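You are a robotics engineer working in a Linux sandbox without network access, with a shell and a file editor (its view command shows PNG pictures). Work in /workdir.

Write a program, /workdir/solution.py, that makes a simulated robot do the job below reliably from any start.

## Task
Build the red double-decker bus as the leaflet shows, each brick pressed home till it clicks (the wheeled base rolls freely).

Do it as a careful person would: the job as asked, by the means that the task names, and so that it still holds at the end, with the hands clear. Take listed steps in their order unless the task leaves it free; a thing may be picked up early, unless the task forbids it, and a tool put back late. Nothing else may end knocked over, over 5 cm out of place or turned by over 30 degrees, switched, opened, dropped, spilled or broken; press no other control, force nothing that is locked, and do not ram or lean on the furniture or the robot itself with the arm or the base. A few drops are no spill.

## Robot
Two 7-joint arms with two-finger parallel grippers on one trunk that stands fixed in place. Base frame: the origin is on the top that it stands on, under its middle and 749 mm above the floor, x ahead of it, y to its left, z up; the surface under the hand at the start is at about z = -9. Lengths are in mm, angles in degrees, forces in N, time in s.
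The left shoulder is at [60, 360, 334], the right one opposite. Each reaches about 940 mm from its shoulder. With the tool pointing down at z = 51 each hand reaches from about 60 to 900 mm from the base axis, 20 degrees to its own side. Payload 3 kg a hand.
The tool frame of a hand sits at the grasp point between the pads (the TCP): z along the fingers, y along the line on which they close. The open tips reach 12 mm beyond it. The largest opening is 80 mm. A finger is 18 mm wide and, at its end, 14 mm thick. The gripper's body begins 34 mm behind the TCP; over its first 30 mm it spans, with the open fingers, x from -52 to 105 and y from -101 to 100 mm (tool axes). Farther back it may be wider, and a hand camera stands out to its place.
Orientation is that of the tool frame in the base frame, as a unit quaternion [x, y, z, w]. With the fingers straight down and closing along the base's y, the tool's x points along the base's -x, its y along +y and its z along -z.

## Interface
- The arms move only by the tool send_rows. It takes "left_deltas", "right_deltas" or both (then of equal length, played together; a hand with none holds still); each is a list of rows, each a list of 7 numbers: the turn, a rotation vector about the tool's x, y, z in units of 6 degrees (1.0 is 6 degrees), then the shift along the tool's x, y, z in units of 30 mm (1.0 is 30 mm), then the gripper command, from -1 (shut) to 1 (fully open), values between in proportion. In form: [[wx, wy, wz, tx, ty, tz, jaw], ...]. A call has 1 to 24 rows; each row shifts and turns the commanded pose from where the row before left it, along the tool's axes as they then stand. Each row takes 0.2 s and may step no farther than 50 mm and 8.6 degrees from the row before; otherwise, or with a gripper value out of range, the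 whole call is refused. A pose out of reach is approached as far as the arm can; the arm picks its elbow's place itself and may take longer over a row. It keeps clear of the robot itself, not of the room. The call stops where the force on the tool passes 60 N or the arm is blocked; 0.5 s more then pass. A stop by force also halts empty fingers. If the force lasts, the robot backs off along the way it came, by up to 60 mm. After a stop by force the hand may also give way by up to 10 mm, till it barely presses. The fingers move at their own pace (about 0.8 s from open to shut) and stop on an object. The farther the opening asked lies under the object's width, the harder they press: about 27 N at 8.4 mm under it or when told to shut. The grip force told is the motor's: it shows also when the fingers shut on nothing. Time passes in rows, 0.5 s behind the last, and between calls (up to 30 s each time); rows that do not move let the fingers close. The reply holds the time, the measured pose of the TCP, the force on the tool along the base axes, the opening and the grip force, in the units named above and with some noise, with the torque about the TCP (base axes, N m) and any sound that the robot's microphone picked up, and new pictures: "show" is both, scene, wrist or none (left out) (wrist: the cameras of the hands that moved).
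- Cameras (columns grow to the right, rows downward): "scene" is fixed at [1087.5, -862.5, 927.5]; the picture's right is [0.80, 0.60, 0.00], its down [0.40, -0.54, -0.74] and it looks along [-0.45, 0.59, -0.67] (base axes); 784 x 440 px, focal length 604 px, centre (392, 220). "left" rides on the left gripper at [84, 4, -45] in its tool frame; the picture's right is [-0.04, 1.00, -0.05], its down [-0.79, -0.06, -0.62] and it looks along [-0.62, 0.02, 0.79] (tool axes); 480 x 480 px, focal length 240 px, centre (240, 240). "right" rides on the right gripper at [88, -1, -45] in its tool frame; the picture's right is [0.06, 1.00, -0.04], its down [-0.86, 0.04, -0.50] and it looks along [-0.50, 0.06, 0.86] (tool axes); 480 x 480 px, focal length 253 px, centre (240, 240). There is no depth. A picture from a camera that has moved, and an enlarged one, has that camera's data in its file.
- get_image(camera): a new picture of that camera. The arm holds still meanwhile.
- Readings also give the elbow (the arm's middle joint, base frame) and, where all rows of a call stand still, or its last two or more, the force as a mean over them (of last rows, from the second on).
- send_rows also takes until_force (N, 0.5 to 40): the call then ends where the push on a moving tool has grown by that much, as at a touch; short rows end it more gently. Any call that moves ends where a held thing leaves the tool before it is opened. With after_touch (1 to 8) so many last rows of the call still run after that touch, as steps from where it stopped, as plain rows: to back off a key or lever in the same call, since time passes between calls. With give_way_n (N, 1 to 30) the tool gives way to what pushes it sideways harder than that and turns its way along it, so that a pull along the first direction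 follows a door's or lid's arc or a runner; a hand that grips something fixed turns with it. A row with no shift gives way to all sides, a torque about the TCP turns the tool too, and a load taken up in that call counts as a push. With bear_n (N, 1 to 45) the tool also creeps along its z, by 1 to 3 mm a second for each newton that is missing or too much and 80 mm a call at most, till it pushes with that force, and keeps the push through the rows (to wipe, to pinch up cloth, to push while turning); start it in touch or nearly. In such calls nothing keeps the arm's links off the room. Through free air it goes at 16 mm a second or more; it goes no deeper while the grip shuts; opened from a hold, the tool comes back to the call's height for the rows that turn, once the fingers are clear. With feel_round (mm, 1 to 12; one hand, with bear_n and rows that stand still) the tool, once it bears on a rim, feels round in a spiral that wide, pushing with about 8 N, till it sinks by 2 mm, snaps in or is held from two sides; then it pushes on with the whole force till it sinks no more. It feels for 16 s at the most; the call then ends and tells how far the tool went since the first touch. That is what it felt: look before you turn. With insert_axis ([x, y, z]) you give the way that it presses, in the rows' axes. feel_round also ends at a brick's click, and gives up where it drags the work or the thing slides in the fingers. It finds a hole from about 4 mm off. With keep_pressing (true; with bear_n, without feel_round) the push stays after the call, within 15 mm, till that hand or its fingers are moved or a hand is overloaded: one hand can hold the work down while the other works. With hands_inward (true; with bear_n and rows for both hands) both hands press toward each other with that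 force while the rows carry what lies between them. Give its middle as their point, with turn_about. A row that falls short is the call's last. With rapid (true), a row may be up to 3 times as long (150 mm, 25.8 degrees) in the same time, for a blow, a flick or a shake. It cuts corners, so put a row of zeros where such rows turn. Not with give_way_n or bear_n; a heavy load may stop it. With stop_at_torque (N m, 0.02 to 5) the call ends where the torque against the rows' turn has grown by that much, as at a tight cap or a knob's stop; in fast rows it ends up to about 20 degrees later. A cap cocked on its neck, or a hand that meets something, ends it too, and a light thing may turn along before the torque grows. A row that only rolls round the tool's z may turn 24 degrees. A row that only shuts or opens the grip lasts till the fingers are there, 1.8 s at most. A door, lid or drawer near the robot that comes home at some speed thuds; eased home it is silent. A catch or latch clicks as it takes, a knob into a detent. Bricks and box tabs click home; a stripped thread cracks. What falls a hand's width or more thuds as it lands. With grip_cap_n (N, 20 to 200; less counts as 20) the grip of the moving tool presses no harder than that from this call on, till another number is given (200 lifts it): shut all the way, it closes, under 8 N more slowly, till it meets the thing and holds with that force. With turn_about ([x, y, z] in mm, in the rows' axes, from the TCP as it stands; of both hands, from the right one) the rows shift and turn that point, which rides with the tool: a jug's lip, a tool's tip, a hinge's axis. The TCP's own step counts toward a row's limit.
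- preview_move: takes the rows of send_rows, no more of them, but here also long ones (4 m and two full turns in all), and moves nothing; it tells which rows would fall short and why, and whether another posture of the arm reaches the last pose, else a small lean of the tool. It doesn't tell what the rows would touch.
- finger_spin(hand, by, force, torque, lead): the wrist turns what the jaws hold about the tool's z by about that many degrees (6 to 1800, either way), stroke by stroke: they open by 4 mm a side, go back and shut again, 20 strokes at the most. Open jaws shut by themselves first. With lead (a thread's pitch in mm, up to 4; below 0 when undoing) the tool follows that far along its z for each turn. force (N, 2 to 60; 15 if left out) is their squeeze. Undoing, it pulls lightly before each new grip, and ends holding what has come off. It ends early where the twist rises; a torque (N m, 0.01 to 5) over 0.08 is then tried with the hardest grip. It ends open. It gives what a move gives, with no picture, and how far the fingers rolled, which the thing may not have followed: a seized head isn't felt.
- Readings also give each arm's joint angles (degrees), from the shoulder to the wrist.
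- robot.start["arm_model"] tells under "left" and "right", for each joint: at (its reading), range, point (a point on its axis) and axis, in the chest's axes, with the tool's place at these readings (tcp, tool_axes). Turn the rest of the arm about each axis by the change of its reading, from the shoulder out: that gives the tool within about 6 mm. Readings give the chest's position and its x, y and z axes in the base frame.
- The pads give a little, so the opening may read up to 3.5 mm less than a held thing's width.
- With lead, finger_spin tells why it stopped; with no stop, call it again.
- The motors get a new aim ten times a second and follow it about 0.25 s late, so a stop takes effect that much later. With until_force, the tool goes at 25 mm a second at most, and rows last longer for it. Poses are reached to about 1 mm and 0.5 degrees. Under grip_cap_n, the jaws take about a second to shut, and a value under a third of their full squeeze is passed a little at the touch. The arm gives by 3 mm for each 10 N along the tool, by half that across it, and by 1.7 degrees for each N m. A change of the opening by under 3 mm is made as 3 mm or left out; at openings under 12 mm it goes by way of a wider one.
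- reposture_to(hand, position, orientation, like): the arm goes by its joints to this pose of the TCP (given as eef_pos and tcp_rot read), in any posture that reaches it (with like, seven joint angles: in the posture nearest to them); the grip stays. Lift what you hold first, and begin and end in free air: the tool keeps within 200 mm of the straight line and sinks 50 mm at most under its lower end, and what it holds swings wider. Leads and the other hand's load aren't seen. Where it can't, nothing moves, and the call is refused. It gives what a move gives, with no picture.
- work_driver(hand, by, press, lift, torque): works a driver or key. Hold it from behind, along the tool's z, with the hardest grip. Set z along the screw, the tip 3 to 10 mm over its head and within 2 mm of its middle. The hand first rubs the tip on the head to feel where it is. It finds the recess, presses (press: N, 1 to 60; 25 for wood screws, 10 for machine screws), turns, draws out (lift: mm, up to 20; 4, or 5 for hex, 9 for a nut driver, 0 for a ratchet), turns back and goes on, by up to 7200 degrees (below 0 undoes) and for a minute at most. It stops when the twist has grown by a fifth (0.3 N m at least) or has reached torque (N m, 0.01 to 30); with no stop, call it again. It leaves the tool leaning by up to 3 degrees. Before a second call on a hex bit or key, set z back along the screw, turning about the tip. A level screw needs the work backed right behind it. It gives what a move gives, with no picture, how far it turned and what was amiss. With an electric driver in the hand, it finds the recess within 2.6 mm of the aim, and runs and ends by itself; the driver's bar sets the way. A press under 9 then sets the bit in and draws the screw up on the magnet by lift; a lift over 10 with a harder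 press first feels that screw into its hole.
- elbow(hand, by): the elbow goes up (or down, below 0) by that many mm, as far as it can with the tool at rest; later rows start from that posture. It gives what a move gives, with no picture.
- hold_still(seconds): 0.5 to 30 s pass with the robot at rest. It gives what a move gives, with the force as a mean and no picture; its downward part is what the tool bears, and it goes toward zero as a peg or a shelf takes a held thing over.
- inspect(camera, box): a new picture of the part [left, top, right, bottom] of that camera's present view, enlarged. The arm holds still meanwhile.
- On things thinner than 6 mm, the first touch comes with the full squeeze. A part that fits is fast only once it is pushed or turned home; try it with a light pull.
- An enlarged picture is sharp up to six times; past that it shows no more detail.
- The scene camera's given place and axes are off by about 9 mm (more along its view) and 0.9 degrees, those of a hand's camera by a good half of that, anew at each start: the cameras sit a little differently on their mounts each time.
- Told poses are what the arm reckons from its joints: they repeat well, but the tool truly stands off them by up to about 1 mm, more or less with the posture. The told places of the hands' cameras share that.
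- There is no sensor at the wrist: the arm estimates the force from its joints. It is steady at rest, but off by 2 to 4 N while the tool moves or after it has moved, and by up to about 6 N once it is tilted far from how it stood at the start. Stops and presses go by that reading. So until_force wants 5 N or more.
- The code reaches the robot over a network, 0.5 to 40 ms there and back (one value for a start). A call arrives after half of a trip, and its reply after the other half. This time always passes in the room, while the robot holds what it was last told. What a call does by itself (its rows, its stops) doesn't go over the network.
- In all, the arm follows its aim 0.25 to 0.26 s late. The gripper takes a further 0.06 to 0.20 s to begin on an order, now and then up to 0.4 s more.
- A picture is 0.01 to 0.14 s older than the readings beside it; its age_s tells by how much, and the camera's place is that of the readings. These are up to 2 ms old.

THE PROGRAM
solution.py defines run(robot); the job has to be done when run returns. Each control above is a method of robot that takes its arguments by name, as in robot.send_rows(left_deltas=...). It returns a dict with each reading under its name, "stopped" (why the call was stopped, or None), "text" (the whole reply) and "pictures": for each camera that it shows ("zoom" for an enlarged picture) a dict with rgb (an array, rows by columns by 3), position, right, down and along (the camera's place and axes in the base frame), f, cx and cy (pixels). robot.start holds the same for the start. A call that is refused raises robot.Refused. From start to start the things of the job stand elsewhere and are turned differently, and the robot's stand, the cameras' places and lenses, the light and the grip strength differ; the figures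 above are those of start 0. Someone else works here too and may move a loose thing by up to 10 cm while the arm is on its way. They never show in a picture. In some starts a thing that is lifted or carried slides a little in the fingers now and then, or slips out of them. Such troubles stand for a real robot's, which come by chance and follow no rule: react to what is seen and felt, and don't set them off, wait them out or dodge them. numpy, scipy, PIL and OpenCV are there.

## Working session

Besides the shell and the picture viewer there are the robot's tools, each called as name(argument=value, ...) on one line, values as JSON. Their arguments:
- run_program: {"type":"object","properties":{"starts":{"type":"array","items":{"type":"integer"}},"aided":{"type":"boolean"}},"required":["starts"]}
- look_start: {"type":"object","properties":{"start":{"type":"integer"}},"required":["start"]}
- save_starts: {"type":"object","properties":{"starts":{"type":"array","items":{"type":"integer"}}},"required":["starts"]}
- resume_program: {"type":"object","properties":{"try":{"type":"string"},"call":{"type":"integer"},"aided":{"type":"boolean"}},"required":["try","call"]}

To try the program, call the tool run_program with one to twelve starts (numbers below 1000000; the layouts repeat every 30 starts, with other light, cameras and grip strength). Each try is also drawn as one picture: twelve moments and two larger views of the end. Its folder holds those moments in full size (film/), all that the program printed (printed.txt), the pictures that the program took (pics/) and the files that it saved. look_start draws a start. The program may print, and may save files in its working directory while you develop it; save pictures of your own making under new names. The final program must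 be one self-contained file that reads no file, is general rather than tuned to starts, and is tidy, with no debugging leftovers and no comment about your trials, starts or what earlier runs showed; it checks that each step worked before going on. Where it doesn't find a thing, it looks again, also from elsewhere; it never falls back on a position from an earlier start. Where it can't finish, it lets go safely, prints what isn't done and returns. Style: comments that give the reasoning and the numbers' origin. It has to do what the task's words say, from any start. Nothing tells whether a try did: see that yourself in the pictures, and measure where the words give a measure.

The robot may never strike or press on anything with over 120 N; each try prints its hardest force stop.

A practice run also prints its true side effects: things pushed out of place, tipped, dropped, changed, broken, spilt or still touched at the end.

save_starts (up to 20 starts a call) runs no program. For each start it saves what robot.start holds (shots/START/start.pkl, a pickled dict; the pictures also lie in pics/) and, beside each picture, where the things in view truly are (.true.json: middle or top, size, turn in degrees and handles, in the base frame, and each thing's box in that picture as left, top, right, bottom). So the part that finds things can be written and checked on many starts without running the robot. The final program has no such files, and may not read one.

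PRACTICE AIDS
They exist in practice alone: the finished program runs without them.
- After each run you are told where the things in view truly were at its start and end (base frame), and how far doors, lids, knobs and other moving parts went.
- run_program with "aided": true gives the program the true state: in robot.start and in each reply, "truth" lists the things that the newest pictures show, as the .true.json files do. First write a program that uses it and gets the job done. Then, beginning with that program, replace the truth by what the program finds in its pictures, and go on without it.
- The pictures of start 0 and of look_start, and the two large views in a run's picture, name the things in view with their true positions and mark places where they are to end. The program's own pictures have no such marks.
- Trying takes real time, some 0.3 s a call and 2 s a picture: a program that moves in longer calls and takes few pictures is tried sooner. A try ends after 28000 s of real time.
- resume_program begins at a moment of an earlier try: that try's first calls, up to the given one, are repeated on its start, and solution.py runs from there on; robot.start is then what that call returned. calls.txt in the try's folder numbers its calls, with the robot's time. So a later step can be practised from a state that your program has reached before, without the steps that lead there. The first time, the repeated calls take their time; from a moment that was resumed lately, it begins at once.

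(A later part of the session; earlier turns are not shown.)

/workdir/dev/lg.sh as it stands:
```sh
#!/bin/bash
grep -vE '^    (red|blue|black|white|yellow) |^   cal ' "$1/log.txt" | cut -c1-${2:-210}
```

run_program(starts=[203,205,207,194,181,182,185,199,209,180,191,193])

```text
start 203: the program ran to its end; ended at 857 s after 595 calls; force stops 0; side effects: none; picture: runs/024_start203/film.png
truly, at the start (base frame, mm): black wheeled base middle [475.0, 74.0, 22.0], turned -86.0 degrees; red two-by-four brick middle [696.0, 33.0, 15.0], turned -20.0 degrees; red two-by-four brick middle [644.0, -396.0, 11.0], turned 53.0 degrees; yellow two-by-two brick middle [336.0, -297.0, 15.0], turned -17.0 degrees; black two-by-two brick middle [413.0, -246.0, 15.0], turned -80.0 degrees; light blue two-by-four brick middle [551.0, -148.0, 15.0], turned 164.0 degrees; light blue two-by-four brick middle [671.0, -142.0, 15.0], turned -136.0 degrees; white two-by-three building plate middle [378.0, -125.0, 9.0], turned -130.0 degrees; white two-by-four building plate middle [570.0, -347.0, 9.0], turned 54.0 degrees; white two-by-three building plate middle [616.0, -259.0, 9.0], turned 75.0 degrees; red two-by-four brick middle [734.0, 226.0, 15.0], turned -105.0 degrees; red two-by-four brick middle [485.0, -328.0, 15.0], turned -146.0 degrees; black two-by-two brick middle [542.0, 1.0, 15.0], turned -43.0 degrees; light blue two-by-four brick middle [567.0, 302.0, 15.0], turned -15.0 degrees; red two-by-two brick middle [422.0, 171.0, 15.0], turned 165.0 degrees; light blue two-by-four brick middle [483.0, 251.0, 15.0], turned -50.0 degrees
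truly, at the end (base frame, mm): black wheeled base middle [480.0, 26.0, 22.0], turned -131.0 degrees; red two-by-four brick middle [449.0, -10.0, 47.0], turned -131.0 degrees; red two-by-four brick middle [449.0, -10.0, 92.0], turned -131.0 degrees; yellow two-by-two brick middle [522.0, 75.0, 47.0], turned 139.0 degrees; black two-by-two brick middle [522.0, 75.0, 92.0], turned -131.0 degrees; light blue two-by-four brick middle [511.0, 63.0, 67.0], turned -131.0 degrees; light blue two-by-four brick middle [511.0, 63.0, 111.0], turned -131.0 degrees; white two-by-three building plate middle [443.0, -16.0, 79.0], turned 49.0 degrees; white two-by-four building plate middle [480.0, 27.0, 79.0], turned 49.0 degrees; white two-by-three building plate middle [517.0, 69.0, 79.0], turned 49.0 degrees; red two-by-four brick middle [490.0, 39.0, 92.0], turned 49.0 degrees; red two-by-four brick middle [490.0, 39.0, 47.0], turned -131.0 degrees; black two-by-two brick middle [438.0, -22.0, 67.0], turned 49.0 degrees; light blue two-by-four brick middle [449.0, -10.0, 111.0], turned -131.0 degrees; red two-by-two brick middle [480.0, 27.0, 111.0], turned 139.0 degrees; light blue two-by-four brick middle [470.0, 14.0, 67.0], turned -131.0 degrees
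Setback: the red 2x4 brick slipped out of the fingers
Setback: the black 2x2 brick isn't where it was
The bus is built.

start 205: the program ran to its end; ended at 816 s after 572 calls; force stops 0; side effects: none; picture: runs/024_start205/film.png
truly, at the start (base frame, mm): black wheeled base middle [478.0, 28.0, 25.0], turned 104.0 degrees; red two-by-four brick middle [394.0, 69.0, 18.0], turned 116.0 degrees; red two-by-four brick middle [458.0, -351.0, 18.0], turned 53.0 degrees; yellow two-by-two brick middle [619.0, -24.0, 18.0], turned -50.0 degrees; black two-by-two brick middle [720.0, -126.0, 18.0], turned 113.0 degrees; light blue two-by-four brick middle [551.0, 110.0, 18.0], turned 10.0 degrees; light blue two-by-four brick middle [561.0, 257.0, 18.0], turned 159.0 degrees; white two-by-three building plate middle [629.0, -353.0, 12.0], turned 29.0 degrees; white two-by-four building plate middle [470.0, -234.0, 12.0], turned -99.0 degrees; white two-by-three building plate middle [757.0, -252.0, 12.0], turned -22.0 degrees; red two-by-four brick middle [654.0, -134.0, 18.0], turned -64.0 degrees; red two-by-four brick middle [525.0, -171.0, 18.0], turned -17.0 degrees; black two-by-two brick middle [426.0, -25.0, 18.0], turned -135.0 degrees; light blue two-by-four brick middle [558.0, -262.0, 18.0], turned 76.0 degrees; red two-by-two brick middle [503.0, -380.0, 18.0], turned -105.0 degrees; light blue two-by-four brick middle [463.0, 188.0, 18.0], turned -35.0 degrees
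truly, at the end (base frame, mm): black wheeled base middle [445.0, 31.0, 25.0], turned 99.0 degrees; red two-by-four brick middle [453.0, -17.0, 50.0], turned 99.0 degrees; red two-by-four brick middle [443.0, 46.0, 95.0], turned 99.0 degrees; yellow two-by-two brick middle [435.0, 94.0, 50.0], turned 9.0 degrees; black two-by-two brick middle [435.0, 94.0, 95.0], turned -171.0 degrees; light blue two-by-four brick middle [448.0, 15.0, 69.0], turned 99.0 degrees; light blue two-by-four brick middle [438.0, 78.0, 69.0], turned 99.0 degrees; white two-by-three building plate middle [436.0, 86.0, 82.0], turned 99.0 degrees; white two-by-four building plate middle [445.0, 31.0, 82.0], turned -81.0 degrees; white two-by-three building plate middle [454.0, -25.0, 82.0], turned 99.0 degrees; red two-by-four brick middle [453.0, -17.0, 95.0], turned -81.0 degrees; red two-by-four brick middle [443.0, 46.0, 50.0], turned 99.0 degrees; black two-by-two brick middle [456.0, -32.0, 69.0], turned -81.0 degrees; light blue two-by-four brick middle [437.0, 78.0, 114.0], turned 99.0 degrees; red two-by-two brick middle [445.0, 31.0, 114.0], turned -81.0 degrees; light blue two-by-four brick middle [453.0, -17.0, 114.0], turned -81.0 degrees
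The bus is built.

start 207: the program ran to its end; ended at 889 s after 625 calls; force stops 0; side effects: none; picture: runs/024_start207/film.png
truly, at the start (base frame, mm): black wheeled base middle [378.0, 186.0, 27.0], turned 94.0 degrees; red two-by-four brick middle [624.0, -145.0, 21.0], turned -106.0 degrees; red two-by-four brick middle [569.0, 341.0, 21.0], turned 104.0 degrees; yellow two-by-two brick middle [574.0, 264.0, 21.0], turned -92.0 degrees; black two-by-two brick middle [557.0, -119.0, 21.0], turned 82.0 degrees; light blue two-by-four brick middle [507.0, 252.0, 21.0], turned 31.0 degrees; light blue two-by-four brick middle [421.0, -290.0, 21.0], turned -123.0 degrees; white two-by-three building plate middle [687.0, -219.0, 14.0], turned 149.0 degrees; white two-by-four building plate middle [615.0, -76.0, 14.0], turned 38.0 degrees; white two-by-three building plate middle [695.0, -136.0, 14.0], turned -34.0 degrees; red two-by-four brick middle [479.0, -90.0, 21.0], turned 113.0 degrees; red two-by-four brick middle [522.0, -171.0, 21.0], turned 125.0 degrees; black two-by-two brick middle [565.0, 22.0, 21.0], turned 37.0 degrees; light blue two-by-four brick middle [484.0, 170.0, 21.0], turned 165.0 degrees; red two-by-two brick middle [437.0, -170.0, 21.0], turned 109.0 degrees; light blue two-by-four brick middle [553.0, -291.0, 21.0], turned 141.0 degrees
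truly, at the end (base frame, mm): black wheeled base middle [423.0, 118.0, 27.0], turned 94.0 degrees; red two-by-four brick middle [426.0, 70.0, 97.0], turned -86.0 degrees; red two-by-four brick middle [426.0, 70.0, 53.0], turned 94.0 degrees; yellow two-by-two brick middle [419.0, 182.0, 53.0], turned -176.0 degrees; black two-by-two brick middle [419.0, 182.0, 97.0], turned 94.0 degrees; light blue two-by-four brick middle [424.0, 102.0, 72.0], turned -86.0 degrees; light blue two-by-four brick middle [426.0, 70.0, 117.0], turned -86.0 degrees; white two-by-three building plate middle [419.0, 174.0, 85.0], turned -86.0 degrees; white two-by-four building plate middle [423.0, 118.0, 85.0], turned 94.0 degrees; white two-by-three building plate middle [427.0, 62.0, 85.0], turned -86.0 degrees; red two-by-four brick middle [422.0, 134.0, 53.0], turned 94.0 degrees; red two-by-four brick middle [422.0, 134.0, 97.0], turned 94.0 degrees; black two-by-two brick middle [427.0, 54.0, 72.0], turned 4.0 degrees; light blue two-by-four brick middle [420.0, 166.0, 72.0], turned 94.0 degrees; red two-by-two brick middle [423.0, 118.0, 117.0], turned 94.0 degrees; light blue two-by-four brick middle [420.0, 166.0, 117.0], turned 94.0 degrees
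Setback: the blue 2x4 brick isn't where it was
The bus is built.

start 194: the program ran to its end; ended at 905 s after 621 calls; force stops 0; side effects: none; picture: runs/024_start194/film.png
truly, at the start (base frame, mm): black wheeled base middle [330.0, 51.0, 25.0], turned -101.0 degrees; red two-by-four brick middle [520.0, -247.0, 19.0], turned -81.0 degrees; red two-by-four brick middle [413.0, -270.0, 19.0], turned -54.0 degrees; yellow two-by-two brick middle [448.0, -92.0, 19.0], turned -94.0 degrees; black two-by-two brick middle [459.0, -326.0, 19.0], turned 6.0 degrees; light blue two-by-four brick middle [493.0, 230.0, 19.0], turned 44.0 degrees; light blue two-by-four brick middle [344.0, -288.0, 19.0], turned -43.0 degrees; white two-by-three building plate middle [349.0, -187.0, 12.0], turned 85.0 degrees; white two-by-four building plate middle [614.0, -341.0, 12.0], turned 115.0 degrees; white two-by-three building plate middle [537.0, -337.0, 12.0], turned -116.0 degrees; red two-by-four brick middle [367.0, 283.0, 19.0], turned -101.0 degrees; red two-by-four brick middle [631.0, 19.0, 19.0], turned 131.0 degrees; black two-by-two brick middle [579.0, -54.0, 19.0], turned -20.0 degrees; light blue two-by-four brick middle [467.0, -177.0, 19.0], turned 64.0 degrees; red two-by-two brick middle [336.0, -124.0, 19.0], turned -158.0 degrees; light blue two-by-four brick middle [473.0, 74.0, 19.0], turned -8.0 degrees
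truly, at the end (base frame, mm): black wheeled base middle [375.0, 93.0, 25.0], turned 89.0 degrees; red two-by-four brick middle [374.0, 45.0, 96.0], turned -91.0 degrees; red two-by-four brick middle [375.0, 109.0, 96.0], turned -91.0 degrees; yellow two-by-two brick middle [376.0, 157.0, 51.0], turned -91.0 degrees; black two-by-two brick middle [376.0, 157.0, 96.0], turned 89.0 degrees; light blue two-by-four brick middle [374.0, 77.0, 70.0], turned 89.0 degrees; light blue two-by-four brick middle [375.0, 141.0, 115.0], turned -91.0 degrees; white two-by-three building plate middle [374.0, 37.0, 83.0], turned 89.0 degrees; white two-by-four building plate middle [375.0, 93.0, 83.0], turned 89.0 degrees; white two-by-three building plate middle [375.0, 149.0, 83.0], turned -91.0 degrees; red two-by-four brick middle [374.0, 45.0, 51.0], turned -91.0 degrees; red two-by-four brick middle [375.0, 109.0, 51.0], turned 89.0 degrees; black two-by-two brick middle [374.0, 29.0, 70.0], turned -1.0 degrees; light blue two-by-four brick middle [374.0, 45.0, 115.0], turned 89.0 degrees; red two-by-two brick middle [374.0, 93.0, 115.0], turned 89.0 degrees; light blue two-by-four brick middle [375.0, 141.0, 70.0], turned 89.0 degrees
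Setback: the black 2x10 base isn't where it was
The bus is built.

start 181: the program ran to its end; ended at 860 s after 614 calls; force stops 0; side effects: none; picture: runs/024_start181/film.png
truly, at the start (base frame, mm): black wheeled base middle [437.0, 139.0, 26.0], turned -83.0 degrees; red two-by-four brick middle [485.0, 319.0, 20.0], turned 59.0 degrees; red two-by-four brick middle [348.0, -224.0, 20.0], turned 11.0 degrees; yellow two-by-two brick middle [339.0, -288.0, 20.0], turned -59.0 degrees; black two-by-two brick middle [594.0, 66.0, 20.0], turned -140.0 degrees; light blue two-by-four brick middle [729.0, 334.0, 17.0], turned 36.0 degrees; light blue two-by-four brick middle [416.0, -326.0, 20.0], turned -39.0 degrees; white two-by-three building plate middle [573.0, -352.0, 13.0], turned 70.0 degrees; white two-by-four building plate middle [662.0, -156.0, 13.0], turned 136.0 degrees; white two-by-three building plate middle [479.0, -331.0, 13.0], turned -4.0 degrees; red two-by-four brick middle [634.0, -332.0, 20.0], turned -144.0 degrees; red two-by-four brick middle [691.0, 102.0, 20.0], turned -23.0 degrees; black two-by-two brick middle [499.0, -108.0, 20.0], turned 38.0 degrees; light blue two-by-four brick middle [522.0, -41.0, 20.0], turned 142.0 degrees; red two-by-two brick middle [640.0, 5.0, 20.0], turned 59.0 degrees; light blue two-by-four brick middle [545.0, -218.0, 20.0], turned 114.0 degrees
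truly, at the end (base frame, mm): black wheeled base middle [434.0, 120.0, 26.0], turned -99.0 degrees; red two-by-four brick middle [427.0, 73.0, 52.0], turned 81.0 degrees; red two-by-four brick middle [427.0, 73.0, 97.0], turned 81.0 degrees; yellow two-by-two brick middle [444.0, 184.0, 52.0], turned -9.0 degrees; black two-by-two brick middle [424.0, 57.0, 71.0], turned 171.0 degrees; light blue two-by-four brick middle [442.0, 168.0, 71.0], turned -99.0 degrees; light blue two-by-four brick middle [441.0, 168.0, 116.0], turned 81.0 degrees; white two-by-three building plate middle [443.0, 176.0, 84.0], turned 81.0 degrees; white two-by-four building plate middle [434.0, 120.0, 84.0], turned 81.0 degrees; white two-by-three building plate middle [426.0, 65.0, 84.0], turned 81.0 degrees; red two-by-four brick middle [437.0, 136.0, 97.0], turned -99.0 degrees; red two-by-four brick middle [437.0, 136.0, 52.0], turned -99.0 degrees; black two-by-two brick middle [444.0, 184.0, 97.0], turned 81.0 degrees; light blue two-by-four brick middle [432.0, 105.0, 71.0], turned 81.0 degrees; red two-by-two brick middle [434.0, 120.0, 116.0], turned 81.0 degrees; light blue two-by-four brick middle [427.0, 73.0, 116.0], turned 81.0 degrees
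The bus is built.

start 182: the program ran to its end; ended at 904 s after 579 calls; force stops 1, the hardest at 60 N; side effects: none; picture: runs/024_start182/film.png
truly, at the start (base frame, mm): black wheeled base middle [577.0, 343.0, 15.0], turned 172.0 degrees; red two-by-four brick middle [430.0, 26.0, 13.0], turned 1.0 degrees; red two-by-four brick middle [421.0, -145.0, 13.0], turned -95.0 degrees; yellow two-by-two brick middle [581.0, -313.0, 13.0], turned 162.0 degrees; black two-by-two brick middle [620.0, -186.0, 13.0], turned -66.0 degrees; light blue two-by-four brick middle [438.0, 320.0, 13.0], turned -118.0 degrees; light blue two-by-four brick middle [478.0, 110.0, 13.0], turned 164.0 degrees; white two-by-three building plate middle [770.0, -301.0, 2.0], turned 53.0 degrees; white two-by-four building plate middle [486.0, -370.0, 5.0], turned -69.0 degrees; white two-by-three building plate middle [707.0, -95.0, 7.0], turned 60.0 degrees; red two-by-four brick middle [463.0, -286.0, 13.0], turned 172.0 degrees; red two-by-four brick middle [605.0, -21.0, 13.0], turned -113.0 degrees; black two-by-two brick middle [575.0, 36.0, 13.0], turned -118.0 degrees; light blue two-by-four brick middle [696.0, -177.0, 13.0], turned -117.0 degrees; red two-by-two brick middle [417.0, 229.0, 13.0], turned 151.0 degrees; light blue two-by-four brick middle [616.0, -109.0, 13.0], turned -130.0 degrees
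truly, at the end (base frame, mm): black wheeled base middle [451.0, 206.0, 19.0], turned 117.0 degrees; red two-by-four brick middle [474.0, 163.0, 45.0], turned -62.0 degrees; red two-by-four brick middle [473.0, 163.0, 90.0], turned -62.0 degrees; yellow two-by-two brick middle [422.0, 262.0, 45.0], turned -153.0 degrees; black two-by-two brick middle [422.0, 262.0, 90.0], turned 28.0 degrees; light blue two-by-four brick middle [429.0, 248.0, 64.0], turned -63.0 degrees; light blue two-by-four brick middle [459.0, 191.0, 64.0], turned 118.0 degrees; white two-by-three building plate middle [425.0, 255.0, 77.0], turned 117.0 degrees; white two-by-four building plate middle [451.0, 205.0, 77.0], turned -62.0 degrees; white two-by-three building plate middle [477.0, 156.0, 77.0], turned 118.0 degrees; red two-by-four brick middle [444.0, 220.0, 90.0], turned -62.0 degrees; red two-by-four brick middle [444.0, 220.0, 45.0], turned -62.0 degrees; black two-by-two brick middle [481.0, 149.0, 64.0], turned -62.0 degrees; light blue two-by-four brick middle [429.0, 248.0, 109.0], turned -62.0 degrees; red two-by-two brick middle [451.0, 205.0, 109.0], turned 118.0 degrees; light blue two-by-four brick middle [473.0, 163.0, 109.0], turned -62.0 degrees
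The bus is built.

start 185: the program ran to its end; ended at 801 s after 546 calls; force stops 0; side effects: none; picture: runs/024_start185/film.png
truly, at the start (base frame, mm): black wheeled base middle [422.0, 154.0, 24.0], turned 112.0 degrees; red two-by-four brick middle [442.0, -158.0, 18.0], turned 32.0 degrees; red two-by-four brick middle [559.0, 378.0, 18.0], turned 63.0 degrees; yellow two-by-two brick middle [515.0, -45.0, 18.0], turned 134.0 degrees; black two-by-two brick middle [496.0, -286.0, 18.0], turned 68.0 degrees; light blue two-by-four brick middle [646.0, -172.0, 18.0], turned -83.0 degrees; light blue two-by-four brick middle [573.0, -232.0, 18.0], turned -112.0 degrees; white two-by-three building plate middle [505.0, -129.0, 11.0], turned 112.0 degrees; white two-by-four building plate middle [665.0, -52.0, 11.0], turned -90.0 degrees; white two-by-three building plate middle [736.0, -166.0, 11.0], turned -113.0 degrees; red two-by-four brick middle [395.0, 305.0, 18.0], turned 143.0 degrees; red two-by-four brick middle [491.0, 362.0, 18.0], turned 106.0 degrees; black two-by-two brick middle [568.0, 91.0, 18.0], turned -33.0 degrees; light blue two-by-four brick middle [571.0, -148.0, 18.0], turned 91.0 degrees; red two-by-two brick middle [395.0, 7.0, 18.0], turned -66.0 degrees; light blue two-by-four brick middle [547.0, 447.0, 14.0], turned -162.0 degrees
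truly, at the end (base frame, mm): black wheeled base middle [448.0, 151.0, 24.0], turned -169.0 degrees; red two-by-four brick middle [433.0, 148.0, 95.0], turned 11.0 degrees; red two-by-four brick middle [496.0, 160.0, 95.0], turned -169.0 degrees; yellow two-by-two brick middle [386.0, 139.0, 50.0], turned -79.0 degrees; black two-by-two brick middle [386.0, 139.0, 95.0], turned -169.0 degrees; light blue two-by-four brick middle [496.0, 160.0, 114.0], turned -169.0 degrees; light blue two-by-four brick middle [401.0, 142.0, 114.0], turned 11.0 degrees; white two-by-three building plate middle [503.0, 162.0, 82.0], turned 11.0 degrees; white two-by-four building plate middle [448.0, 151.0, 82.0], turned -169.0 degrees; white two-by-three building plate middle [393.0, 141.0, 82.0], turned 11.0 degrees; red two-by-four brick middle [496.0, 160.0, 50.0], turned -169.0 degrees; red two-by-four brick middle [433.0, 148.0, 50.0], turned 11.0 degrees; black two-by-two brick middle [511.0, 163.0, 69.0], turned -169.0 degrees; light blue two-by-four brick middle [401.0, 142.0, 69.0], turned -169.0 degrees; red two-by-two brick middle [448.0, 151.0, 114.0], turned 101.0 degrees; light blue two-by-four brick middle [464.0, 154.0, 69.0], turned 11.0 degrees
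The bus is built.

start 199: the program ran to its end; ended at 824 s after 558 calls; force stops 0; side effects: none; picture: runs/024_start199/film.png
truly, at the start (base frame, mm): red two-by-four brick middle [655.0, 55.0, 17.0], turned -117.0 degrees; red two-by-four brick middle [403.0, -312.0, 17.0], turned 28.0 degrees; yellow two-by-two brick middle [455.0, -112.0, 17.0], turned -60.0 degrees; black two-by-two brick middle [536.0, -234.0, 17.0], turned 115.0 degrees; light blue two-by-four brick middle [477.0, 227.0, 17.0], turned -11.0 degrees; light blue two-by-four brick middle [454.0, -231.0, 17.0], turned -171.0 degrees; white two-by-three building plate middle [595.0, -118.0, 11.0], turned 26.0 degrees; white two-by-four building plate middle [668.0, -359.0, 8.0], turned 17.0 degrees; white two-by-three building plate middle [700.0, -252.0, 11.0], turned -5.0 degrees; red two-by-four brick middle [685.0, 185.0, 17.0], turned 56.0 degrees; red two-by-four brick middle [437.0, -25.0, 17.0], turned -114.0 degrees; black two-by-two brick middle [580.0, 157.0, 17.0], turned 34.0 degrees; light blue two-by-four brick middle [448.0, -366.0, 13.0], turned -178.0 degrees; red two-by-two brick middle [564.0, 24.0, 17.0], turned 41.0 degrees; light blue two-by-four brick middle [610.0, -209.0, 17.0], turned -78.0 degrees; red two-by-five building plate middle [673.0, -33.0, 11.0], turned 48.0 degrees
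truly, at the end (base frame, mm): black wheeled base middle [428.0, 187.0, 24.0], turned 92.0 degrees; red two-by-four brick middle [427.0, 202.0, 49.0], turned -88.0 degrees; red two-by-four brick middle [427.0, 202.0, 94.0], turned 92.0 degrees; yellow two-by-two brick middle [425.0, 250.0, 49.0], turned -88.0 degrees; black two-by-two brick middle [425.0, 250.0, 94.0], turned -178.0 degrees; light blue two-by-four brick middle [428.0, 171.0, 68.0], turned -88.0 degrees; light blue two-by-four brick middle [429.0, 139.0, 113.0], turned -88.0 degrees; white two-by-three building plate middle [430.0, 131.0, 81.0], turned 92.0 degrees; white two-by-four building plate middle [428.0, 187.0, 81.0], turned 92.0 degrees; white two-by-three building plate middle [426.0, 242.0, 81.0], turned 92.0 degrees; red two-by-four brick middle [430.0, 139.0, 94.0], turned 92.0 degrees; red two-by-four brick middle [430.0, 139.0, 49.0], turned -88.0 degrees; black two-by-two brick middle [430.0, 123.0, 68.0], turned 2.0 degrees; light blue two-by-four brick middle [426.0, 234.0, 113.0], turned -88.0 degrees; red two-by-two brick middle [428.0, 187.0, 113.0], turned 2.0 degrees; light blue two-by-four brick middle [426.0, 234.0, 69.0], turned -88.0 degrees
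The bus is built.

start 209: the program ran to its end; ended at 792 s after 568 calls; force stops 0; side effects: none; picture: runs/024_start209/film.png
truly, at the start (base frame, mm): black wheeled base middle [401.0, -215.0, 21.0], turned 106.0 degrees; red two-by-four brick middle [486.0, -557.0, 14.0], turned 39.0 degrees; red two-by-four brick middle [466.0, -131.0, 14.0], turned 74.0 degrees; yellow two-by-two brick middle [586.0, -570.0, 14.0], turned -149.0 degrees; black two-by-two brick middle [617.0, -308.0, 14.0], turned -44.0 degrees; light blue two-by-four brick middle [477.0, -33.0, 14.0], turned 16.0 degrees; light blue two-by-four brick middle [525.0, -617.0, 14.0], turned -51.0 degrees; white two-by-three building plate middle [769.0, -583.0, 5.0], turned 129.0 degrees; white two-by-four building plate middle [661.0, -551.0, 8.0], turned 152.0 degrees; white two-by-three building plate middle [694.0, -409.0, 8.0], turned 61.0 degrees; red two-by-four brick middle [601.0, -429.0, 14.0], turned 168.0 degrees; red two-by-four brick middle [478.0, -444.0, 14.0], turned -135.0 degrees; black two-by-two brick middle [627.0, -375.0, 14.0], turned -170.0 degrees; light blue two-by-four brick middle [621.0, 104.0, 14.0], turned -91.0 degrees; red two-by-two brick middle [650.0, -69.0, 14.0], turned 27.0 degrees; light blue two-by-four brick middle [573.0, -239.0, 14.0], turned 42.0 degrees
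truly, at the end (base frame, mm): black wheeled base middle [422.0, -136.0, 21.0], turned 100.0 degrees; red two-by-four brick middle [419.0, -120.0, 91.0], turned 100.0 degrees; red two-by-four brick middle [430.0, -183.0, 46.0], turned 100.0 degrees; yellow two-by-two brick middle [412.0, -73.0, 46.0], turned -80.0 degrees; black two-by-two brick middle [433.0, -199.0, 66.0], turned -171.0 degrees; light blue two-by-four brick middle [414.0, -89.0, 66.0], turned -80.0 degrees; light blue two-by-four brick middle [414.0, -89.0, 110.0], turned 100.0 degrees; white two-by-three building plate middle [413.0, -81.0, 78.0], turned -80.0 degrees; white two-by-four building plate middle [422.0, -136.0, 78.0], turned -80.0 degrees; white two-by-three building plate middle [431.0, -191.0, 78.0], turned 100.0 degrees; red two-by-four brick middle [430.0, -183.0, 91.0], turned -80.0 degrees; red two-by-four brick middle [420.0, -120.0, 46.0], turned -80.0 degrees; black two-by-two brick middle [411.0, -73.0, 91.0], turned -80.0 degrees; light blue two-by-four brick middle [430.0, -183.0, 111.0], turned -80.0 degrees; red two-by-two brick middle [422.0, -136.0, 110.0], turned 100.0 degrees; light blue two-by-four brick middle [425.0, -152.0, 66.0], turned 100.0 degrees
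Setback: the white 2x3 plate isn't where it was
The bus is built.

start 180: the program ran to its end; ended at 757 s after 451 calls; force stops 1, the hardest at 60 N; side effects: none; picture: runs/024_start180/film.png
truly, at the start (base frame, mm): black wheeled base middle [528.0, -22.0, 18.0], turned 165.0 degrees; red two-by-four brick middle [531.0, 188.0, 11.0], turned -144.0 degrees; red two-by-four brick middle [368.0, -188.0, 11.0], turned -65.0 degrees; yellow two-by-two brick middle [370.0, -83.0, 11.0], turned 42.0 degrees; black two-by-two brick middle [381.0, -384.0, 11.0], turned -126.0 degrees; light blue two-by-four brick middle [410.0, 177.0, 11.0], turned -37.0 degrees; light blue two-by-four brick middle [690.0, 216.0, 11.0], turned 97.0 degrees; white two-by-three building plate middle [478.0, -379.0, 5.0], turned -92.0 degrees; white two-by-four building plate middle [557.0, -161.0, 5.0], turned -92.0 degrees; white two-by-three building plate middle [649.0, -325.0, 5.0], turned -51.0 degrees; red two-by-four brick middle [365.0, -316.0, 11.0], turned 21.0 degrees; red two-by-four brick middle [437.0, 111.0, 11.0], turned -15.0 degrees; black two-by-two brick middle [478.0, -144.0, 11.0], turned 42.0 degrees; light blue two-by-four brick middle [609.0, -213.0, 11.0], turned 43.0 degrees; red two-by-two brick middle [531.0, -302.0, 11.0], turned 132.0 degrees; light blue two-by-four brick middle [611.0, -401.0, 11.0], turned -131.0 degrees
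truly, at the end (base frame, mm): black wheeled base middle [558.0, -39.0, 18.0], turned 11.0 degrees; red two-by-four brick middle [533.0, 189.0, 11.0], turned -144.0 degrees; red two-by-four brick middle [619.0, 221.0, 11.0], turned -80.0 degrees; yellow two-by-two brick middle [422.0, -213.0, 11.0], turned -49.0 degrees; black two-by-two brick middle [381.0, -383.0, 11.0], turned -126.0 degrees; light blue two-by-four brick middle [412.0, 178.0, 11.0], turned -38.0 degrees; light blue two-by-four brick middle [694.0, 217.0, 11.0], turned 100.0 degrees; white two-by-three building plate middle [479.0, -378.0, 5.0], turned -92.0 degrees; white two-by-four building plate middle [558.0, -160.0, 5.0], turned -92.0 degrees; white two-by-three building plate middle [649.0, -325.0, 5.0], turned -51.0 degrees; red two-by-four brick middle [366.0, -315.0, 11.0], turned 21.0 degrees; red two-by-four brick middle [439.0, 112.0, 11.0], turned -15.0 degrees; black two-by-two brick middle [445.0, -289.0, 11.0], turned 56.0 degrees; light blue two-by-four brick middle [610.0, -212.0, 11.0], turned 43.0 degrees; red two-by-two brick middle [531.0, -301.0, 11.0], turned 132.0 degrees; light blue two-by-four brick middle [611.0, -400.0, 11.0], turned -131.0 degrees
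Setback: the red 2x4 brick isn't where it was
Setback: the left hand didn't get where it was sent (out of reach)
Setback: the left hand didn't get where it was sent (out of reach)
Setback: the left hand didn't get where it was sent (stopped in row 4 (left hand): the force on the tool passed its limit at 60 N (the readings are from after the stop); the commanded pose is now the measured one)
Setback: the red 2x5 plate met something as it was put down
Setback: there is no room to take the red 2x4 brick
Setback: the red 2x4 brick isn't where it was
Setback: the black 2x10 base met something as it was put down
Not done. Still to be built in: red 2x4 brick, red 2x4 brick, yellow 2x2 brick, black 2x2 brick, blue 2x4 brick, blue 2x4 brick, white 2x3 plate, white 2x4 plate, white 2x3 plate, red 2x4 brick, red 2x4 brick, black 2x2 brick, blue 2x4 brick, red 2x2 brick, blue 2x4 brick, red 2x5 plate, red 2x5 plate

start 191: the program ran to its end; ended at 921 s after 626 calls; force stops 0; side effects: none; picture: runs/024_start191/film.png
truly, at the start (base frame, mm): black wheeled base middle [412.0, 208.0, 23.0], turned 82.0 degrees; red two-by-four brick middle [627.0, 18.0, 16.0], turned -34.0 degrees; red two-by-four brick middle [676.0, -86.0, 16.0], turned 155.0 degrees; yellow two-by-two brick middle [488.0, -298.0, 16.0], turned 55.0 degrees; black two-by-two brick middle [581.0, -210.0, 16.0], turned -26.0 degrees; light blue two-by-four brick middle [492.0, 78.0, 16.0], turned 93.0 degrees; light blue two-by-four brick middle [600.0, -278.0, 16.0], turned 156.0 degrees; white two-by-four building plate middle [682.0, -254.0, 10.0], turned -133.0 degrees; white two-by-three building plate middle [649.0, -161.0, 10.0], turned -98.0 degrees; red two-by-four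 brick middle [622.0, 107.0, 16.0], turned -166.0 degrees; red two-by-four brick middle [489.0, 302.0, 16.0], turned -81.0 degrees; black two-by-two brick middle [524.0, 14.0, 16.0], turned -127.0 degrees; red two-by-two brick middle [684.0, 175.0, 16.0], turned 145.0 degrees; light blue two-by-four brick middle [574.0, -78.0, 16.0], turned 170.0 degrees; red two-by-five building plate middle [640.0, 400.0, 7.0], turned 163.0 degrees; red two-by-five building plate middle [522.0, 195.0, 10.0], turned -147.0 degrees
truly, at the end (base frame, mm): black wheeled base middle [448.0, 176.0, 23.0], turned 6.0 degrees; red two-by-four brick middle [400.0, 170.0, 93.0], turned -174.0 degrees; red two-by-four brick middle [464.0, 177.0, 93.0], turned 6.0 degrees; yellow two-by-two brick middle [511.0, 183.0, 48.0], turned 6.0 degrees; black two-by-two brick middle [511.0, 183.0, 93.0], turned -83.0 degrees; light blue two-by-four brick middle [432.0, 174.0, 67.0], turned -174.0 degrees; light blue two-by-four brick middle [495.0, 181.0, 112.0], turned -173.0 degrees; white two-by-three building plate middle [503.0, 182.0, 80.0], turned -174.0 degrees; white two-by-four building plate middle [448.0, 176.0, 80.0], turned 6.0 degrees; white two-by-three building plate middle [392.0, 169.0, 80.0], turned 6.0 degrees; red two-by-four brick middle [400.0, 170.0, 48.0], turned -174.0 degrees; red two-by-four brick middle [464.0, 177.0, 48.0], turned 6.0 degrees; black two-by-two brick middle [384.0, 168.0, 67.0], turned 6.0 degrees; light blue two-by-four brick middle [400.0, 170.0, 112.0], turned -174.0 degrees; red two-by-two brick middle [448.0, 176.0, 112.0], turned -173.0 degrees; light blue two-by-four brick middle [495.0, 181.0, 67.0], turned -174.0 degrees
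Setback: the black 2x10 base slipped out of the fingers
Setback: the black 2x2 brick isn't where it was
Setback: the black 2x2 brick slipped out of the fingers
The bus is built.

start 193: the program ran to its end; ended at 867 s after 616 calls; force stops 0; side effects: none; picture: runs/024_start193/film.png
truly, at the start (base frame, mm): black wheeled base middle [439.0, 157.0, 21.0], turned 108.0 degrees; red two-by-four brick middle [414.0, -118.0, 15.0], turned -47.0 degrees; red two-by-four brick middle [357.0, -343.0, 15.0], turned 69.0 degrees; yellow two-by-two brick middle [515.0, -174.0, 15.0], turned -66.0 degrees; black two-by-two brick middle [612.0, -60.0, 15.0], turned 6.0 degrees; light blue two-by-four brick middle [551.0, 138.0, 15.0], turned -129.0 degrees; light blue two-by-four brick middle [495.0, -290.0, 15.0], turned -44.0 degrees; white two-by-three building plate middle [575.0, -368.0, 8.0], turned 162.0 degrees; white two-by-four building plate middle [374.0, -194.0, 8.0], turned -138.0 degrees; white two-by-three building plate middle [618.0, -166.0, 8.0], turned 131.0 degrees; red two-by-four brick middle [376.0, 39.0, 15.0], turned -75.0 degrees; red two-by-four brick middle [602.0, 35.0, 15.0], turned -87.0 degrees; black two-by-two brick middle [374.0, -34.0, 15.0], turned 75.0 degrees; light blue two-by-four brick middle [399.0, -307.0, 15.0], turned 155.0 degrees; red two-by-two brick middle [600.0, -320.0, 15.0], turned 63.0 degrees; light blue two-by-four brick middle [509.0, 44.0, 15.0], turned -155.0 degrees
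truly, at the end (base frame, mm): black wheeled base middle [408.0, 188.0, 21.0], turned 84.0 degrees; red two-by-four brick middle [403.0, 140.0, 92.0], turned -96.0 degrees; red two-by-four brick middle [409.0, 204.0, 92.0], turned 84.0 degrees; yellow two-by-two brick middle [414.0, 252.0, 47.0], turned -6.0 degrees; black two-by-two brick middle [414.0, 252.0, 92.0], turned -6.0 degrees; light blue two-by-four brick middle [413.0, 236.0, 66.0], turned -96.0 degrees; light blue two-by-four brick middle [403.0, 140.0, 111.0], turned -96.0 degrees; white two-by-three building plate middle [414.0, 244.0, 79.0], turned -96.0 degrees; white two-by-four building plate middle [408.0, 188.0, 79.0], turned -96.0 degrees; white two-by-three building plate middle [402.0, 132.0, 79.0], turned 84.0 degrees; red two-by-four brick middle [409.0, 204.0, 47.0], turned -96.0 degrees; red two-by-four brick middle [403.0, 140.0, 47.0], turned -96.0 degrees; black two-by-two brick middle [401.0, 124.0, 66.0], turned 84.0 degrees; light blue two-by-four brick middle [413.0, 236.0, 111.0], turned -96.0 degrees; red two-by-two brick middle [408.0, 188.0, 111.0], turned 84.0 degrees; light blue two-by-four brick middle [406.0, 172.0, 66.0], turned -96.0 degrees
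Setback: the white 2x3 plate isn't where it was
The bus is built.
```

```bash
cd /workdir; dev/lg.sh runs/024_start180 230 | head -120
```

```text
mat [514.45 -57.66   0.  ] -4.2 [168.55 346.91   0.  ] 0.66 board [308.67  16.53  -9.  ] -1.2 0.8
   straighten [ 36.  26.  23. 105. -13.  51. -32.] [ 55.  24.   2. 105.  -1.  50. -39.] [ 0.08 -0.34 -0.24 -0.13  0.02  0.08]
   straighten [  36.   33.   22.  106.  -17.   44. -119.] [  58.   31.   -1.  106.    1.   43. -131.] [-0.17  0.14  0.26 -0.03 -0.28 -0.07]
mat [512.14 -63.1   -0.21] -4.13 [169.73 349.43   0.  ] 0.67 board [304.86  13.03  -9.21] -1.37 0.81
   straighten [ -1.  13.  32.  86.   2. 101.  28.] [ 22.  11.   6.  85.   7. 102.  24.] [-0.1   0.04 -0.11 -0.15  0.18 -0.2 ]
mat [512.33 -62.61  -0.21] -3.96 [169.83 349.64   0.  ] 0.68 board [304.13  12.05  -9.21] -1.25 0.81
   hunt red 2x4 brick still missing 1 (array([ 363.81, -315.68,   -0.21]), np.float64(8.537736462515939e-07))
   hunt red 2x4 brick still missing 1 (array([ 363.81, -315.68,   -0.21]), np.float64(8.537736462515939e-07))
   hunt red 2x2 brick still missing 0 (array([ 529.35, -302.94,   -0.21]), np.float64(0.0))
mat [511.56 -62.97  -0.21] -4.28 [169.7  349.35   0.  ] 0.68 board [303.95  12.96  -9.21] -1.35 0.83
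   hunt red 2x5 plate still missing 0 (array([ 369.51, -195.59,   10.04]), np.float64(0.7861351328487004))
   hunt red 2x4 brick still missing 1 (array([655.16, -51.75,  -9.21]), np.float64(0.0))
   hunt red 2x4 brick still missing 0 (array([ 370.27, -308.95,   19.88]), np.float64(4.805241875904463))
SITE [558.1  -39.51  -0.21] 10.72 from [527.39 -22.19  -0.72] 164.84
MOVE red 2x4 brick [ 370.27 -308.95   19.88] 174.9
   examine right red 2x4 brick mark 0.39 change [-18.08  -1.88  -4.57   7.04  11.6   -1.6 ] z 14.13 tilt 9.02
SETBACK 1 the red 2x4 brick isn't where it was
mat [511.88 -63.45  -0.21] -4.1 [169.76 349.48   0.  ] 0.67 board [304.22  12.15  -9.21] -1.26 0.82
mat [511.96 -63.67  -0.21] -4.24 [169.61 349.16   0.  ] 0.67 board [304.4   14.01  -9.21] -1.23 0.81
   hunt red 2x4 brick still missing 2 (array([532.2 , 188.37,  -0.21]), np.float64(0.0))
   hunt red 2x4 brick still missing 1 (array([ 365.2 , -318.21,   -0.21]), np.float64(0.0))
   hunt red 2x4 brick still missing 0 (array([665.74, -40.37,  -9.21]), np.float64(0.0))
   hunt red 2x2 brick still missing 0 (array([ 531.25, -304.38,   -0.21]), np.float64(8.537736462515939e-07))
MOVE black 2x2 brick [ 478.41 -142.78   -0.35] 257.5
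   examine right black 2x2 brick mark 0.9 change [-1.16 -0.49 -0.13 -0.28  5.15  0.04] z -0.37 tilt 0.14
   hover right yaw 0 lean 0.0 open 40.6 cost -7.25 mark 0.89 [ 0.23 -0.19  0.2  -0.02  0.11 -0.01]
   shut short 0.09 z 19.09 err [ 0.13 -0.11  0.09] 30.8 43.0 [-1.8  1.6 -1.7] 296.5
   load mark 0.92 [-0.15 -0.06  0.16  0.05  0.   -0.04] sd [0.17 0.03 0.09 0.15 0.12 0.17]
   put black 2x2 brick [ 443.89 -289.76   -0.59] 55.66 tipped 0.0 lean 0.11 short 0.66 [-0.9  1.4  3.8] [  4.4  20.6   3.1 154.4 -13.3   5.2 -35.2]
MOVE red 2x5 plate [ 362.9  -181.47   -0.59] 304.1
   straighten [ 47.  33.  15. 111. -14.  37.   5.] [ 60.  32.   0. 112.  -0.  36.  -4.] [-0.38 -0.28  0.02 -0.01 -0.05 -0.02]
   examine left red 2x5 plate mark 0.65 change [-16.91  -2.19  12.79   0.08   0.21  -0.04] z 12.79 tilt 0.23
   hover left yaw 180 lean 0.23 open 40.6 cost -5.75 mark 0.67 [ 0.6  -0.17  0.01 -0.02  0.03  0.01]
   shut short -3.45 z 25.29 err [-0.27 -0.16 -1.25] 30.4 42.8 [ 1.   3.1 -0.4] 322.0
   load mark 0.69 [-0.25 -0.37  0.62  0.04 -0.14 -0.44] sd [0.12 0.03 0.08 0.14 0.08 0.07]
   miss [ 2.79 -2.23 11.05  0.72  0.36 -0.17] [636.83  86.95  45.3 ] [ 24.3  38.8   1.2 106.1  -1.4  34.3 -52.7]
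SETBACK 1 the left hand didn't get where it was sent (out of reach)
   miss [ 1.93 -6.35 10.6   1.77  0.38 -0.01] [635.73  72.13  45.3 ] [ 25.7  39.7   0.8 104.7  -2.   34.  -50.8]
SETBACK 1 the left hand didn't get where it was sent (out of reach)
      stopped 331.2 stopped in row 4 (left hand): the force on the tool passed its limit at 60 N (the readings are from after the  [647.   51.8  56.8] [-2.8  1.5  4.7] 30.4
   miss [ 3.96  3.24 11.45 -0.48  0.16 -0.33] [649.34  56.22  45.3 ] [ 25.6  41.9   2.2  99.7  -1.4  38.5 -50.7]
SETBACK 1 the left hand didn't get where it was sent (stopped in row 4 (left hand): the force on the tool passed its limit at 60 N (the readings are from after the stop); the commanded pose is now the measured one)
      stopped 334.4 stopped in row 2 (left hand): the force on the tool changed by as much as was asked; the commanded pose now li [642.8  42.4  45.5] [-0.2  1.3 -0.8] 30.6
   put red 2x5 plate [646.06  53.01  -0.59] 70.85 tipped 0.0 lean 0.12 short 34.85 [-0.3  2.7 -1.9] [ 21.1  43.6   8.1  99.2  -8.7  38.  -74.8]
SETBACK 1 the red 2x5 plate met something as it was put down
   straighten [ -9.  -2.  24. 102.   7.  99.  18.] [ 14.  -2.   1. 102.   6.  99.  19.] [ 0.49 -0.38  0.25 -0.08 -0.1  -0.05]
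mat [512.77 -63.27  -0.59] -4.26 [169.93 349.86   0.  ] 0.58 board [304.21  12.56  -9.59] -1.27 0.83
mat [512.79 -63.27  -0.59] -4.2 [169.9  349.78   0.  ] 0.57 board [304.33  13.61  -9.59] -1.22 0.83
   hunt red 2x5 plate still missing 0 (array([642.76,  61.41,  16.85]), np.float64(1.323413915473691))
   hunt red 2x2 brick still missing 0 (array([ 531.96, -304.13,   -0.59]), np.float64(0.0))
   examine left black 2x10 base mark 0.73 change [ 1.29  0.49  1.58 -0.4   0.16  0.21] z -3.14 tilt 10.4
MOVE red 2x4 brick [655.36 -48.07  -0.17] 420.5
   examine right red 2x4 brick mark 0.8 change [ -7.17  -8.25 -11.21  -2.76   9.32  -5.4 ] z -12.12 tilt 0.28
   hover right yaw 0 lean 0.0 open 40.6 cost -7.25 mark 0.79 [ 0.28  0.27 -0.22  0.    0.12  0.03]
      stopped 436.0 stopped in row 8 (right hand): the force on the tool changed by as much as was asked; the commanded pose now l [658.4 -56.6  11.7] [-0.3  1.8 -1.3] 39.8
   shut short 1.71 z 15.41 err [-0.14 -0.2   1.71] 30.8 43.3 [-0.3  1.6 -1.4] 437.8
   load mark 0.72 [ 0.54 -0.03 -0.39  0.02 -0.11 -0.28] sd [0.2  0.03 0.11 0.14 0.1  0.07]
   put red 2x4 brick [ 497.12 -173.67   -3.71] 85.59 tipped 0.0 lean 0.13 short 0.39 [-0.7  1.5 -2.8] [ 18.4  26.3   3.4 139.7  -6.8  13.9 -57.8]
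MOVE yellow 2x2 brick [370.59 -82.83  -3.71] 445.6
   straighten [ 18.   7.  22. 153.  -7.  20. -86.] [ 36.   6.   5. 153.  -1.  20. -90.] [ 0.03 -0.09 -0.49  0.03 -0.09 -0.  ]
   examine right yellow 2x2 brick mark 0.94 change [ 0.28 -0.01  3.39  0.25 -0.08 -0.37] z 3.39 tilt 0.26
   hover right yaw 90 lean 0.0 open 40.6 cost -7.25 mark 0.95 [-0.52  0.16 -0.02  0.03  0.04  0.06]
   shut short -0.99 z 18.11 err [ 0.26  0.31 -0.89] 30.8 42.6 [-1.5  0.6 -2. ] 457.0
   load mark 0.86 [-0.34 -0.05  0.01 -0.09  0.22 -0.09] sd [0.18 0.03 0.09 0.15 0.13 0.17]
   put yellow 2x2 brick [ 421.35 -212.91   -0.31] 130.98 tipped 0.0 lean 0.27 short 0.89 [0.4 2.4 0.9] [  26.2   20.7   -1.9  154.7    9.6    4.4 -116.2]
MOVE red 2x5 plate [549.45 137.22  -0.31] 465.6
   examine left red 2x5 plate mark 0.88 change [ 0.07  0.62  0.05 -0.32  0.03  0.32] z 0.05 tilt 0.32
   hover left yaw 0 lean 15.0 open 36.6 cost 0.48 mark 0.91 [ 0.2  -0.02  0.1  -0.13  0.02  0.04]
      stopped 479.3 stopped in row 9 (left hand): the force on the tool changed by as much as was asked; the commanded pose now li [578.3 150.4  13.9] [-0.7  0.5  1.6] 36.6
   shut short -1.44 z 15.06 err [-0.51  0.56 -0.54] 30.6 43.1 [ 0.3 -0.4 -0.9] 482.1
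   load mark 0.9 [-0.47  0.16  0.41  0.03  0.17  0.19] sd [0.05 0.03 0.09 0.22 0.13 0.06]
   put red 2x5 plate [454.37 246.97  -0.26] -34.28 tipped 0.0 lean 15.12 short 0.71 [1.  3.  1.6] [ 16.3  26.6   1.4 136.2  -9.1  32.1  -8.5]
SETBACK 1 there is no room to take the red 2x4 brick
mat [513.92 -62.81  -0.26] -4.12 [170.06 350.12   0.  ] 0.61 board [304.28  12.58  -9.26] -1.29 0.82
mat [513.64 -63.37  -0.26] -4.16 [170.02 350.04   0.  ] 0.62 board [304.85  12.42  -9.26] -1.32 0.8
   hunt red 2x4 brick still missing 1 (array([ 365.82, -317.63,   -0.26]), np.float64(0.0))
   hunt red 2x4 brick still missing 0 (array([ 497.28, -173.87,   -7.35]), np.float64(6.022858942102806))
   hunt red 2x2 brick still missing 0 (array([ 529.9 , -303.18,   -0.26]), np.float64(0.0))
   examine left black 2x10 base mark 0.74 change [ 0.59  1.62  2.32 -0.09  0.34  0.18] z -3.65 tilt 10.41
MOVE red 2x4 brick [ 497.28 -173.87   -7.35] 570.5
   examine right red 2x4 brick mark 0.8 change [ 0.67 -0.94 -5.57 -5.03 -3.63 -0.35] z -12.74 tilt 0.28
   hover right yaw 180 lean 0.0 open 40.6 cost -7.25 mark 0.09 [-0.02 -3.7  -0.64 -0.72 -0.34  1.28]
SETBACK 1 the red 2x4 brick isn't where it was
mat [513.89 -63.55  -4.  ] -4.38 [171.1  352.35   0.  ] 0.61 board [303.47  12.79 -13.  ] -1.17 0.82
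mat [514.39 -62.77  -4.  ] -4.22 [170.88 351.89   0.  ] 0.62 board [302.57  -8.46 -13.  ] -1.18 0.77
   straighten [  8.   9.  14.  89.   7. 100.  26.] [ 14.   9.   7.  89.   8. 100.  26.] [ 0.01  0.02 -0.3  -0.03  0.1  -0.03]
mat [513.8  -63.34  -4.  ] -4.36 [170.92 351.97   0.  ] 0.63 board [303.21  13.65 -13.  ] -1.29 0.81
   examine left black 2x10 base mark 0.72 change [ 1.31  0.39  1.86 -0.2   0.2   0.27] z 0.19 tilt 10.49
MOVE red 2x4 brick [645.82  68.87  -4.  ] 689.0
   examine left red 2x4 brick mark 0.9 change [ 0.18  0.7   4.19 -0.28  0.14 -0.2 ] z 4.19 tilt 0.31
   hover left yaw 270 lean 0.0 open 72.6 cost -6.5 mark 0.9 [-0.24  0.07 -0.27 -0.2   0.11 -0.01]
   shut short 0.31 z 19.31 err [0.45 0.18 0.31] 62.6 43.2 [1.9 1.5 1.8] 697.0
   load mark 0.8 [ 0.3  -0.1   0.28  0.48 -0.06 -0.04] sd [0.04 0.15 0.07 0.13 0.11 0.19]
   put red 2x4 brick [617.96 221.78   0.19] 100.4 tipped 0.0 lean 0.53 short 0.44 [-0.3  1.5  2.9] [ 14.9  35.4  -0.6 120.6   0.2  23.9  24.8]
MOVE red 2x5 plate [441.25 -91.44   0.19] 704.4
   examine right red 2x5 plate mark 0.87 change [-0.48 -1.3  -0.63  0.29 -0.03 -0.08] z -0.63 tilt 0.29
   hover right yaw 0 lean 0.0 open 40.6 cost -7.25 mark 0.88 [0.49 0.33 0.16 0.11 0.07 0.04]
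   shut short -1.25 z 12.45 err [-0.22  0.5  -1.25] 30.8 42.9 [0.2 0.1 0.6] 718.9
   load mark 0.84 [ 0.4  -0.08  0.16 -0.1  -0.19 -0.05] sd [0.17 0.03 0.1  0.13 0.07 0.05]
   put red 2x5 plate [532.02  78.    -0.45] 100.34 tipped 0.0 lean 0.04 short 0.44 [-0.7  1.2  1.5] [ 39.6  44.9   3.3 103.   -4.6  32.1 -54.5]
MOVE BUS [677.51  61.59  -0.26] [558.1  -39.51  -0.21] 10.72
   examine left black 2x10 base mark 0.71 change [-0.27 -1.65 -3.01  0.18 -0.05 -0.27] z -3.08 tilt 10.67
   hover left yaw 180 lean 10.67 open 40.6 cost -7.25 mark 0.77 [-0.15 -0.12 -0.3   0.11 -0.06 -0.03]
   shut short -0.18 z 30.95 err [ 0.27 -0.24  0.12] 30.8 43.3 [ 0.9  1.8 -1.2] 742.6
   load mark 0.67 [ 0.18 -0.28  0.43 -0.11 -0.04 -0.17] sd [0.07 0.05 0.06 0.22 0.06 0.05]
      stopped 749.4 stopped in row 7 (left hand): the force on the tool changed by as much as was asked; the commanded pose now li [557.6 -39.4  41.8] [1.  3.1 2.5] 30.4
   put black 2x10 base [558.21 -39.43  -0.45] 10.39 tipped 0.0 lean 0.17 short 7.96 [0.8 3.6 2.2] [  23.2   41.8   16.   105.3  -18.4   35.4 -119. ]
SETBACK 1 the black 2x10 base met something as it was put down
```

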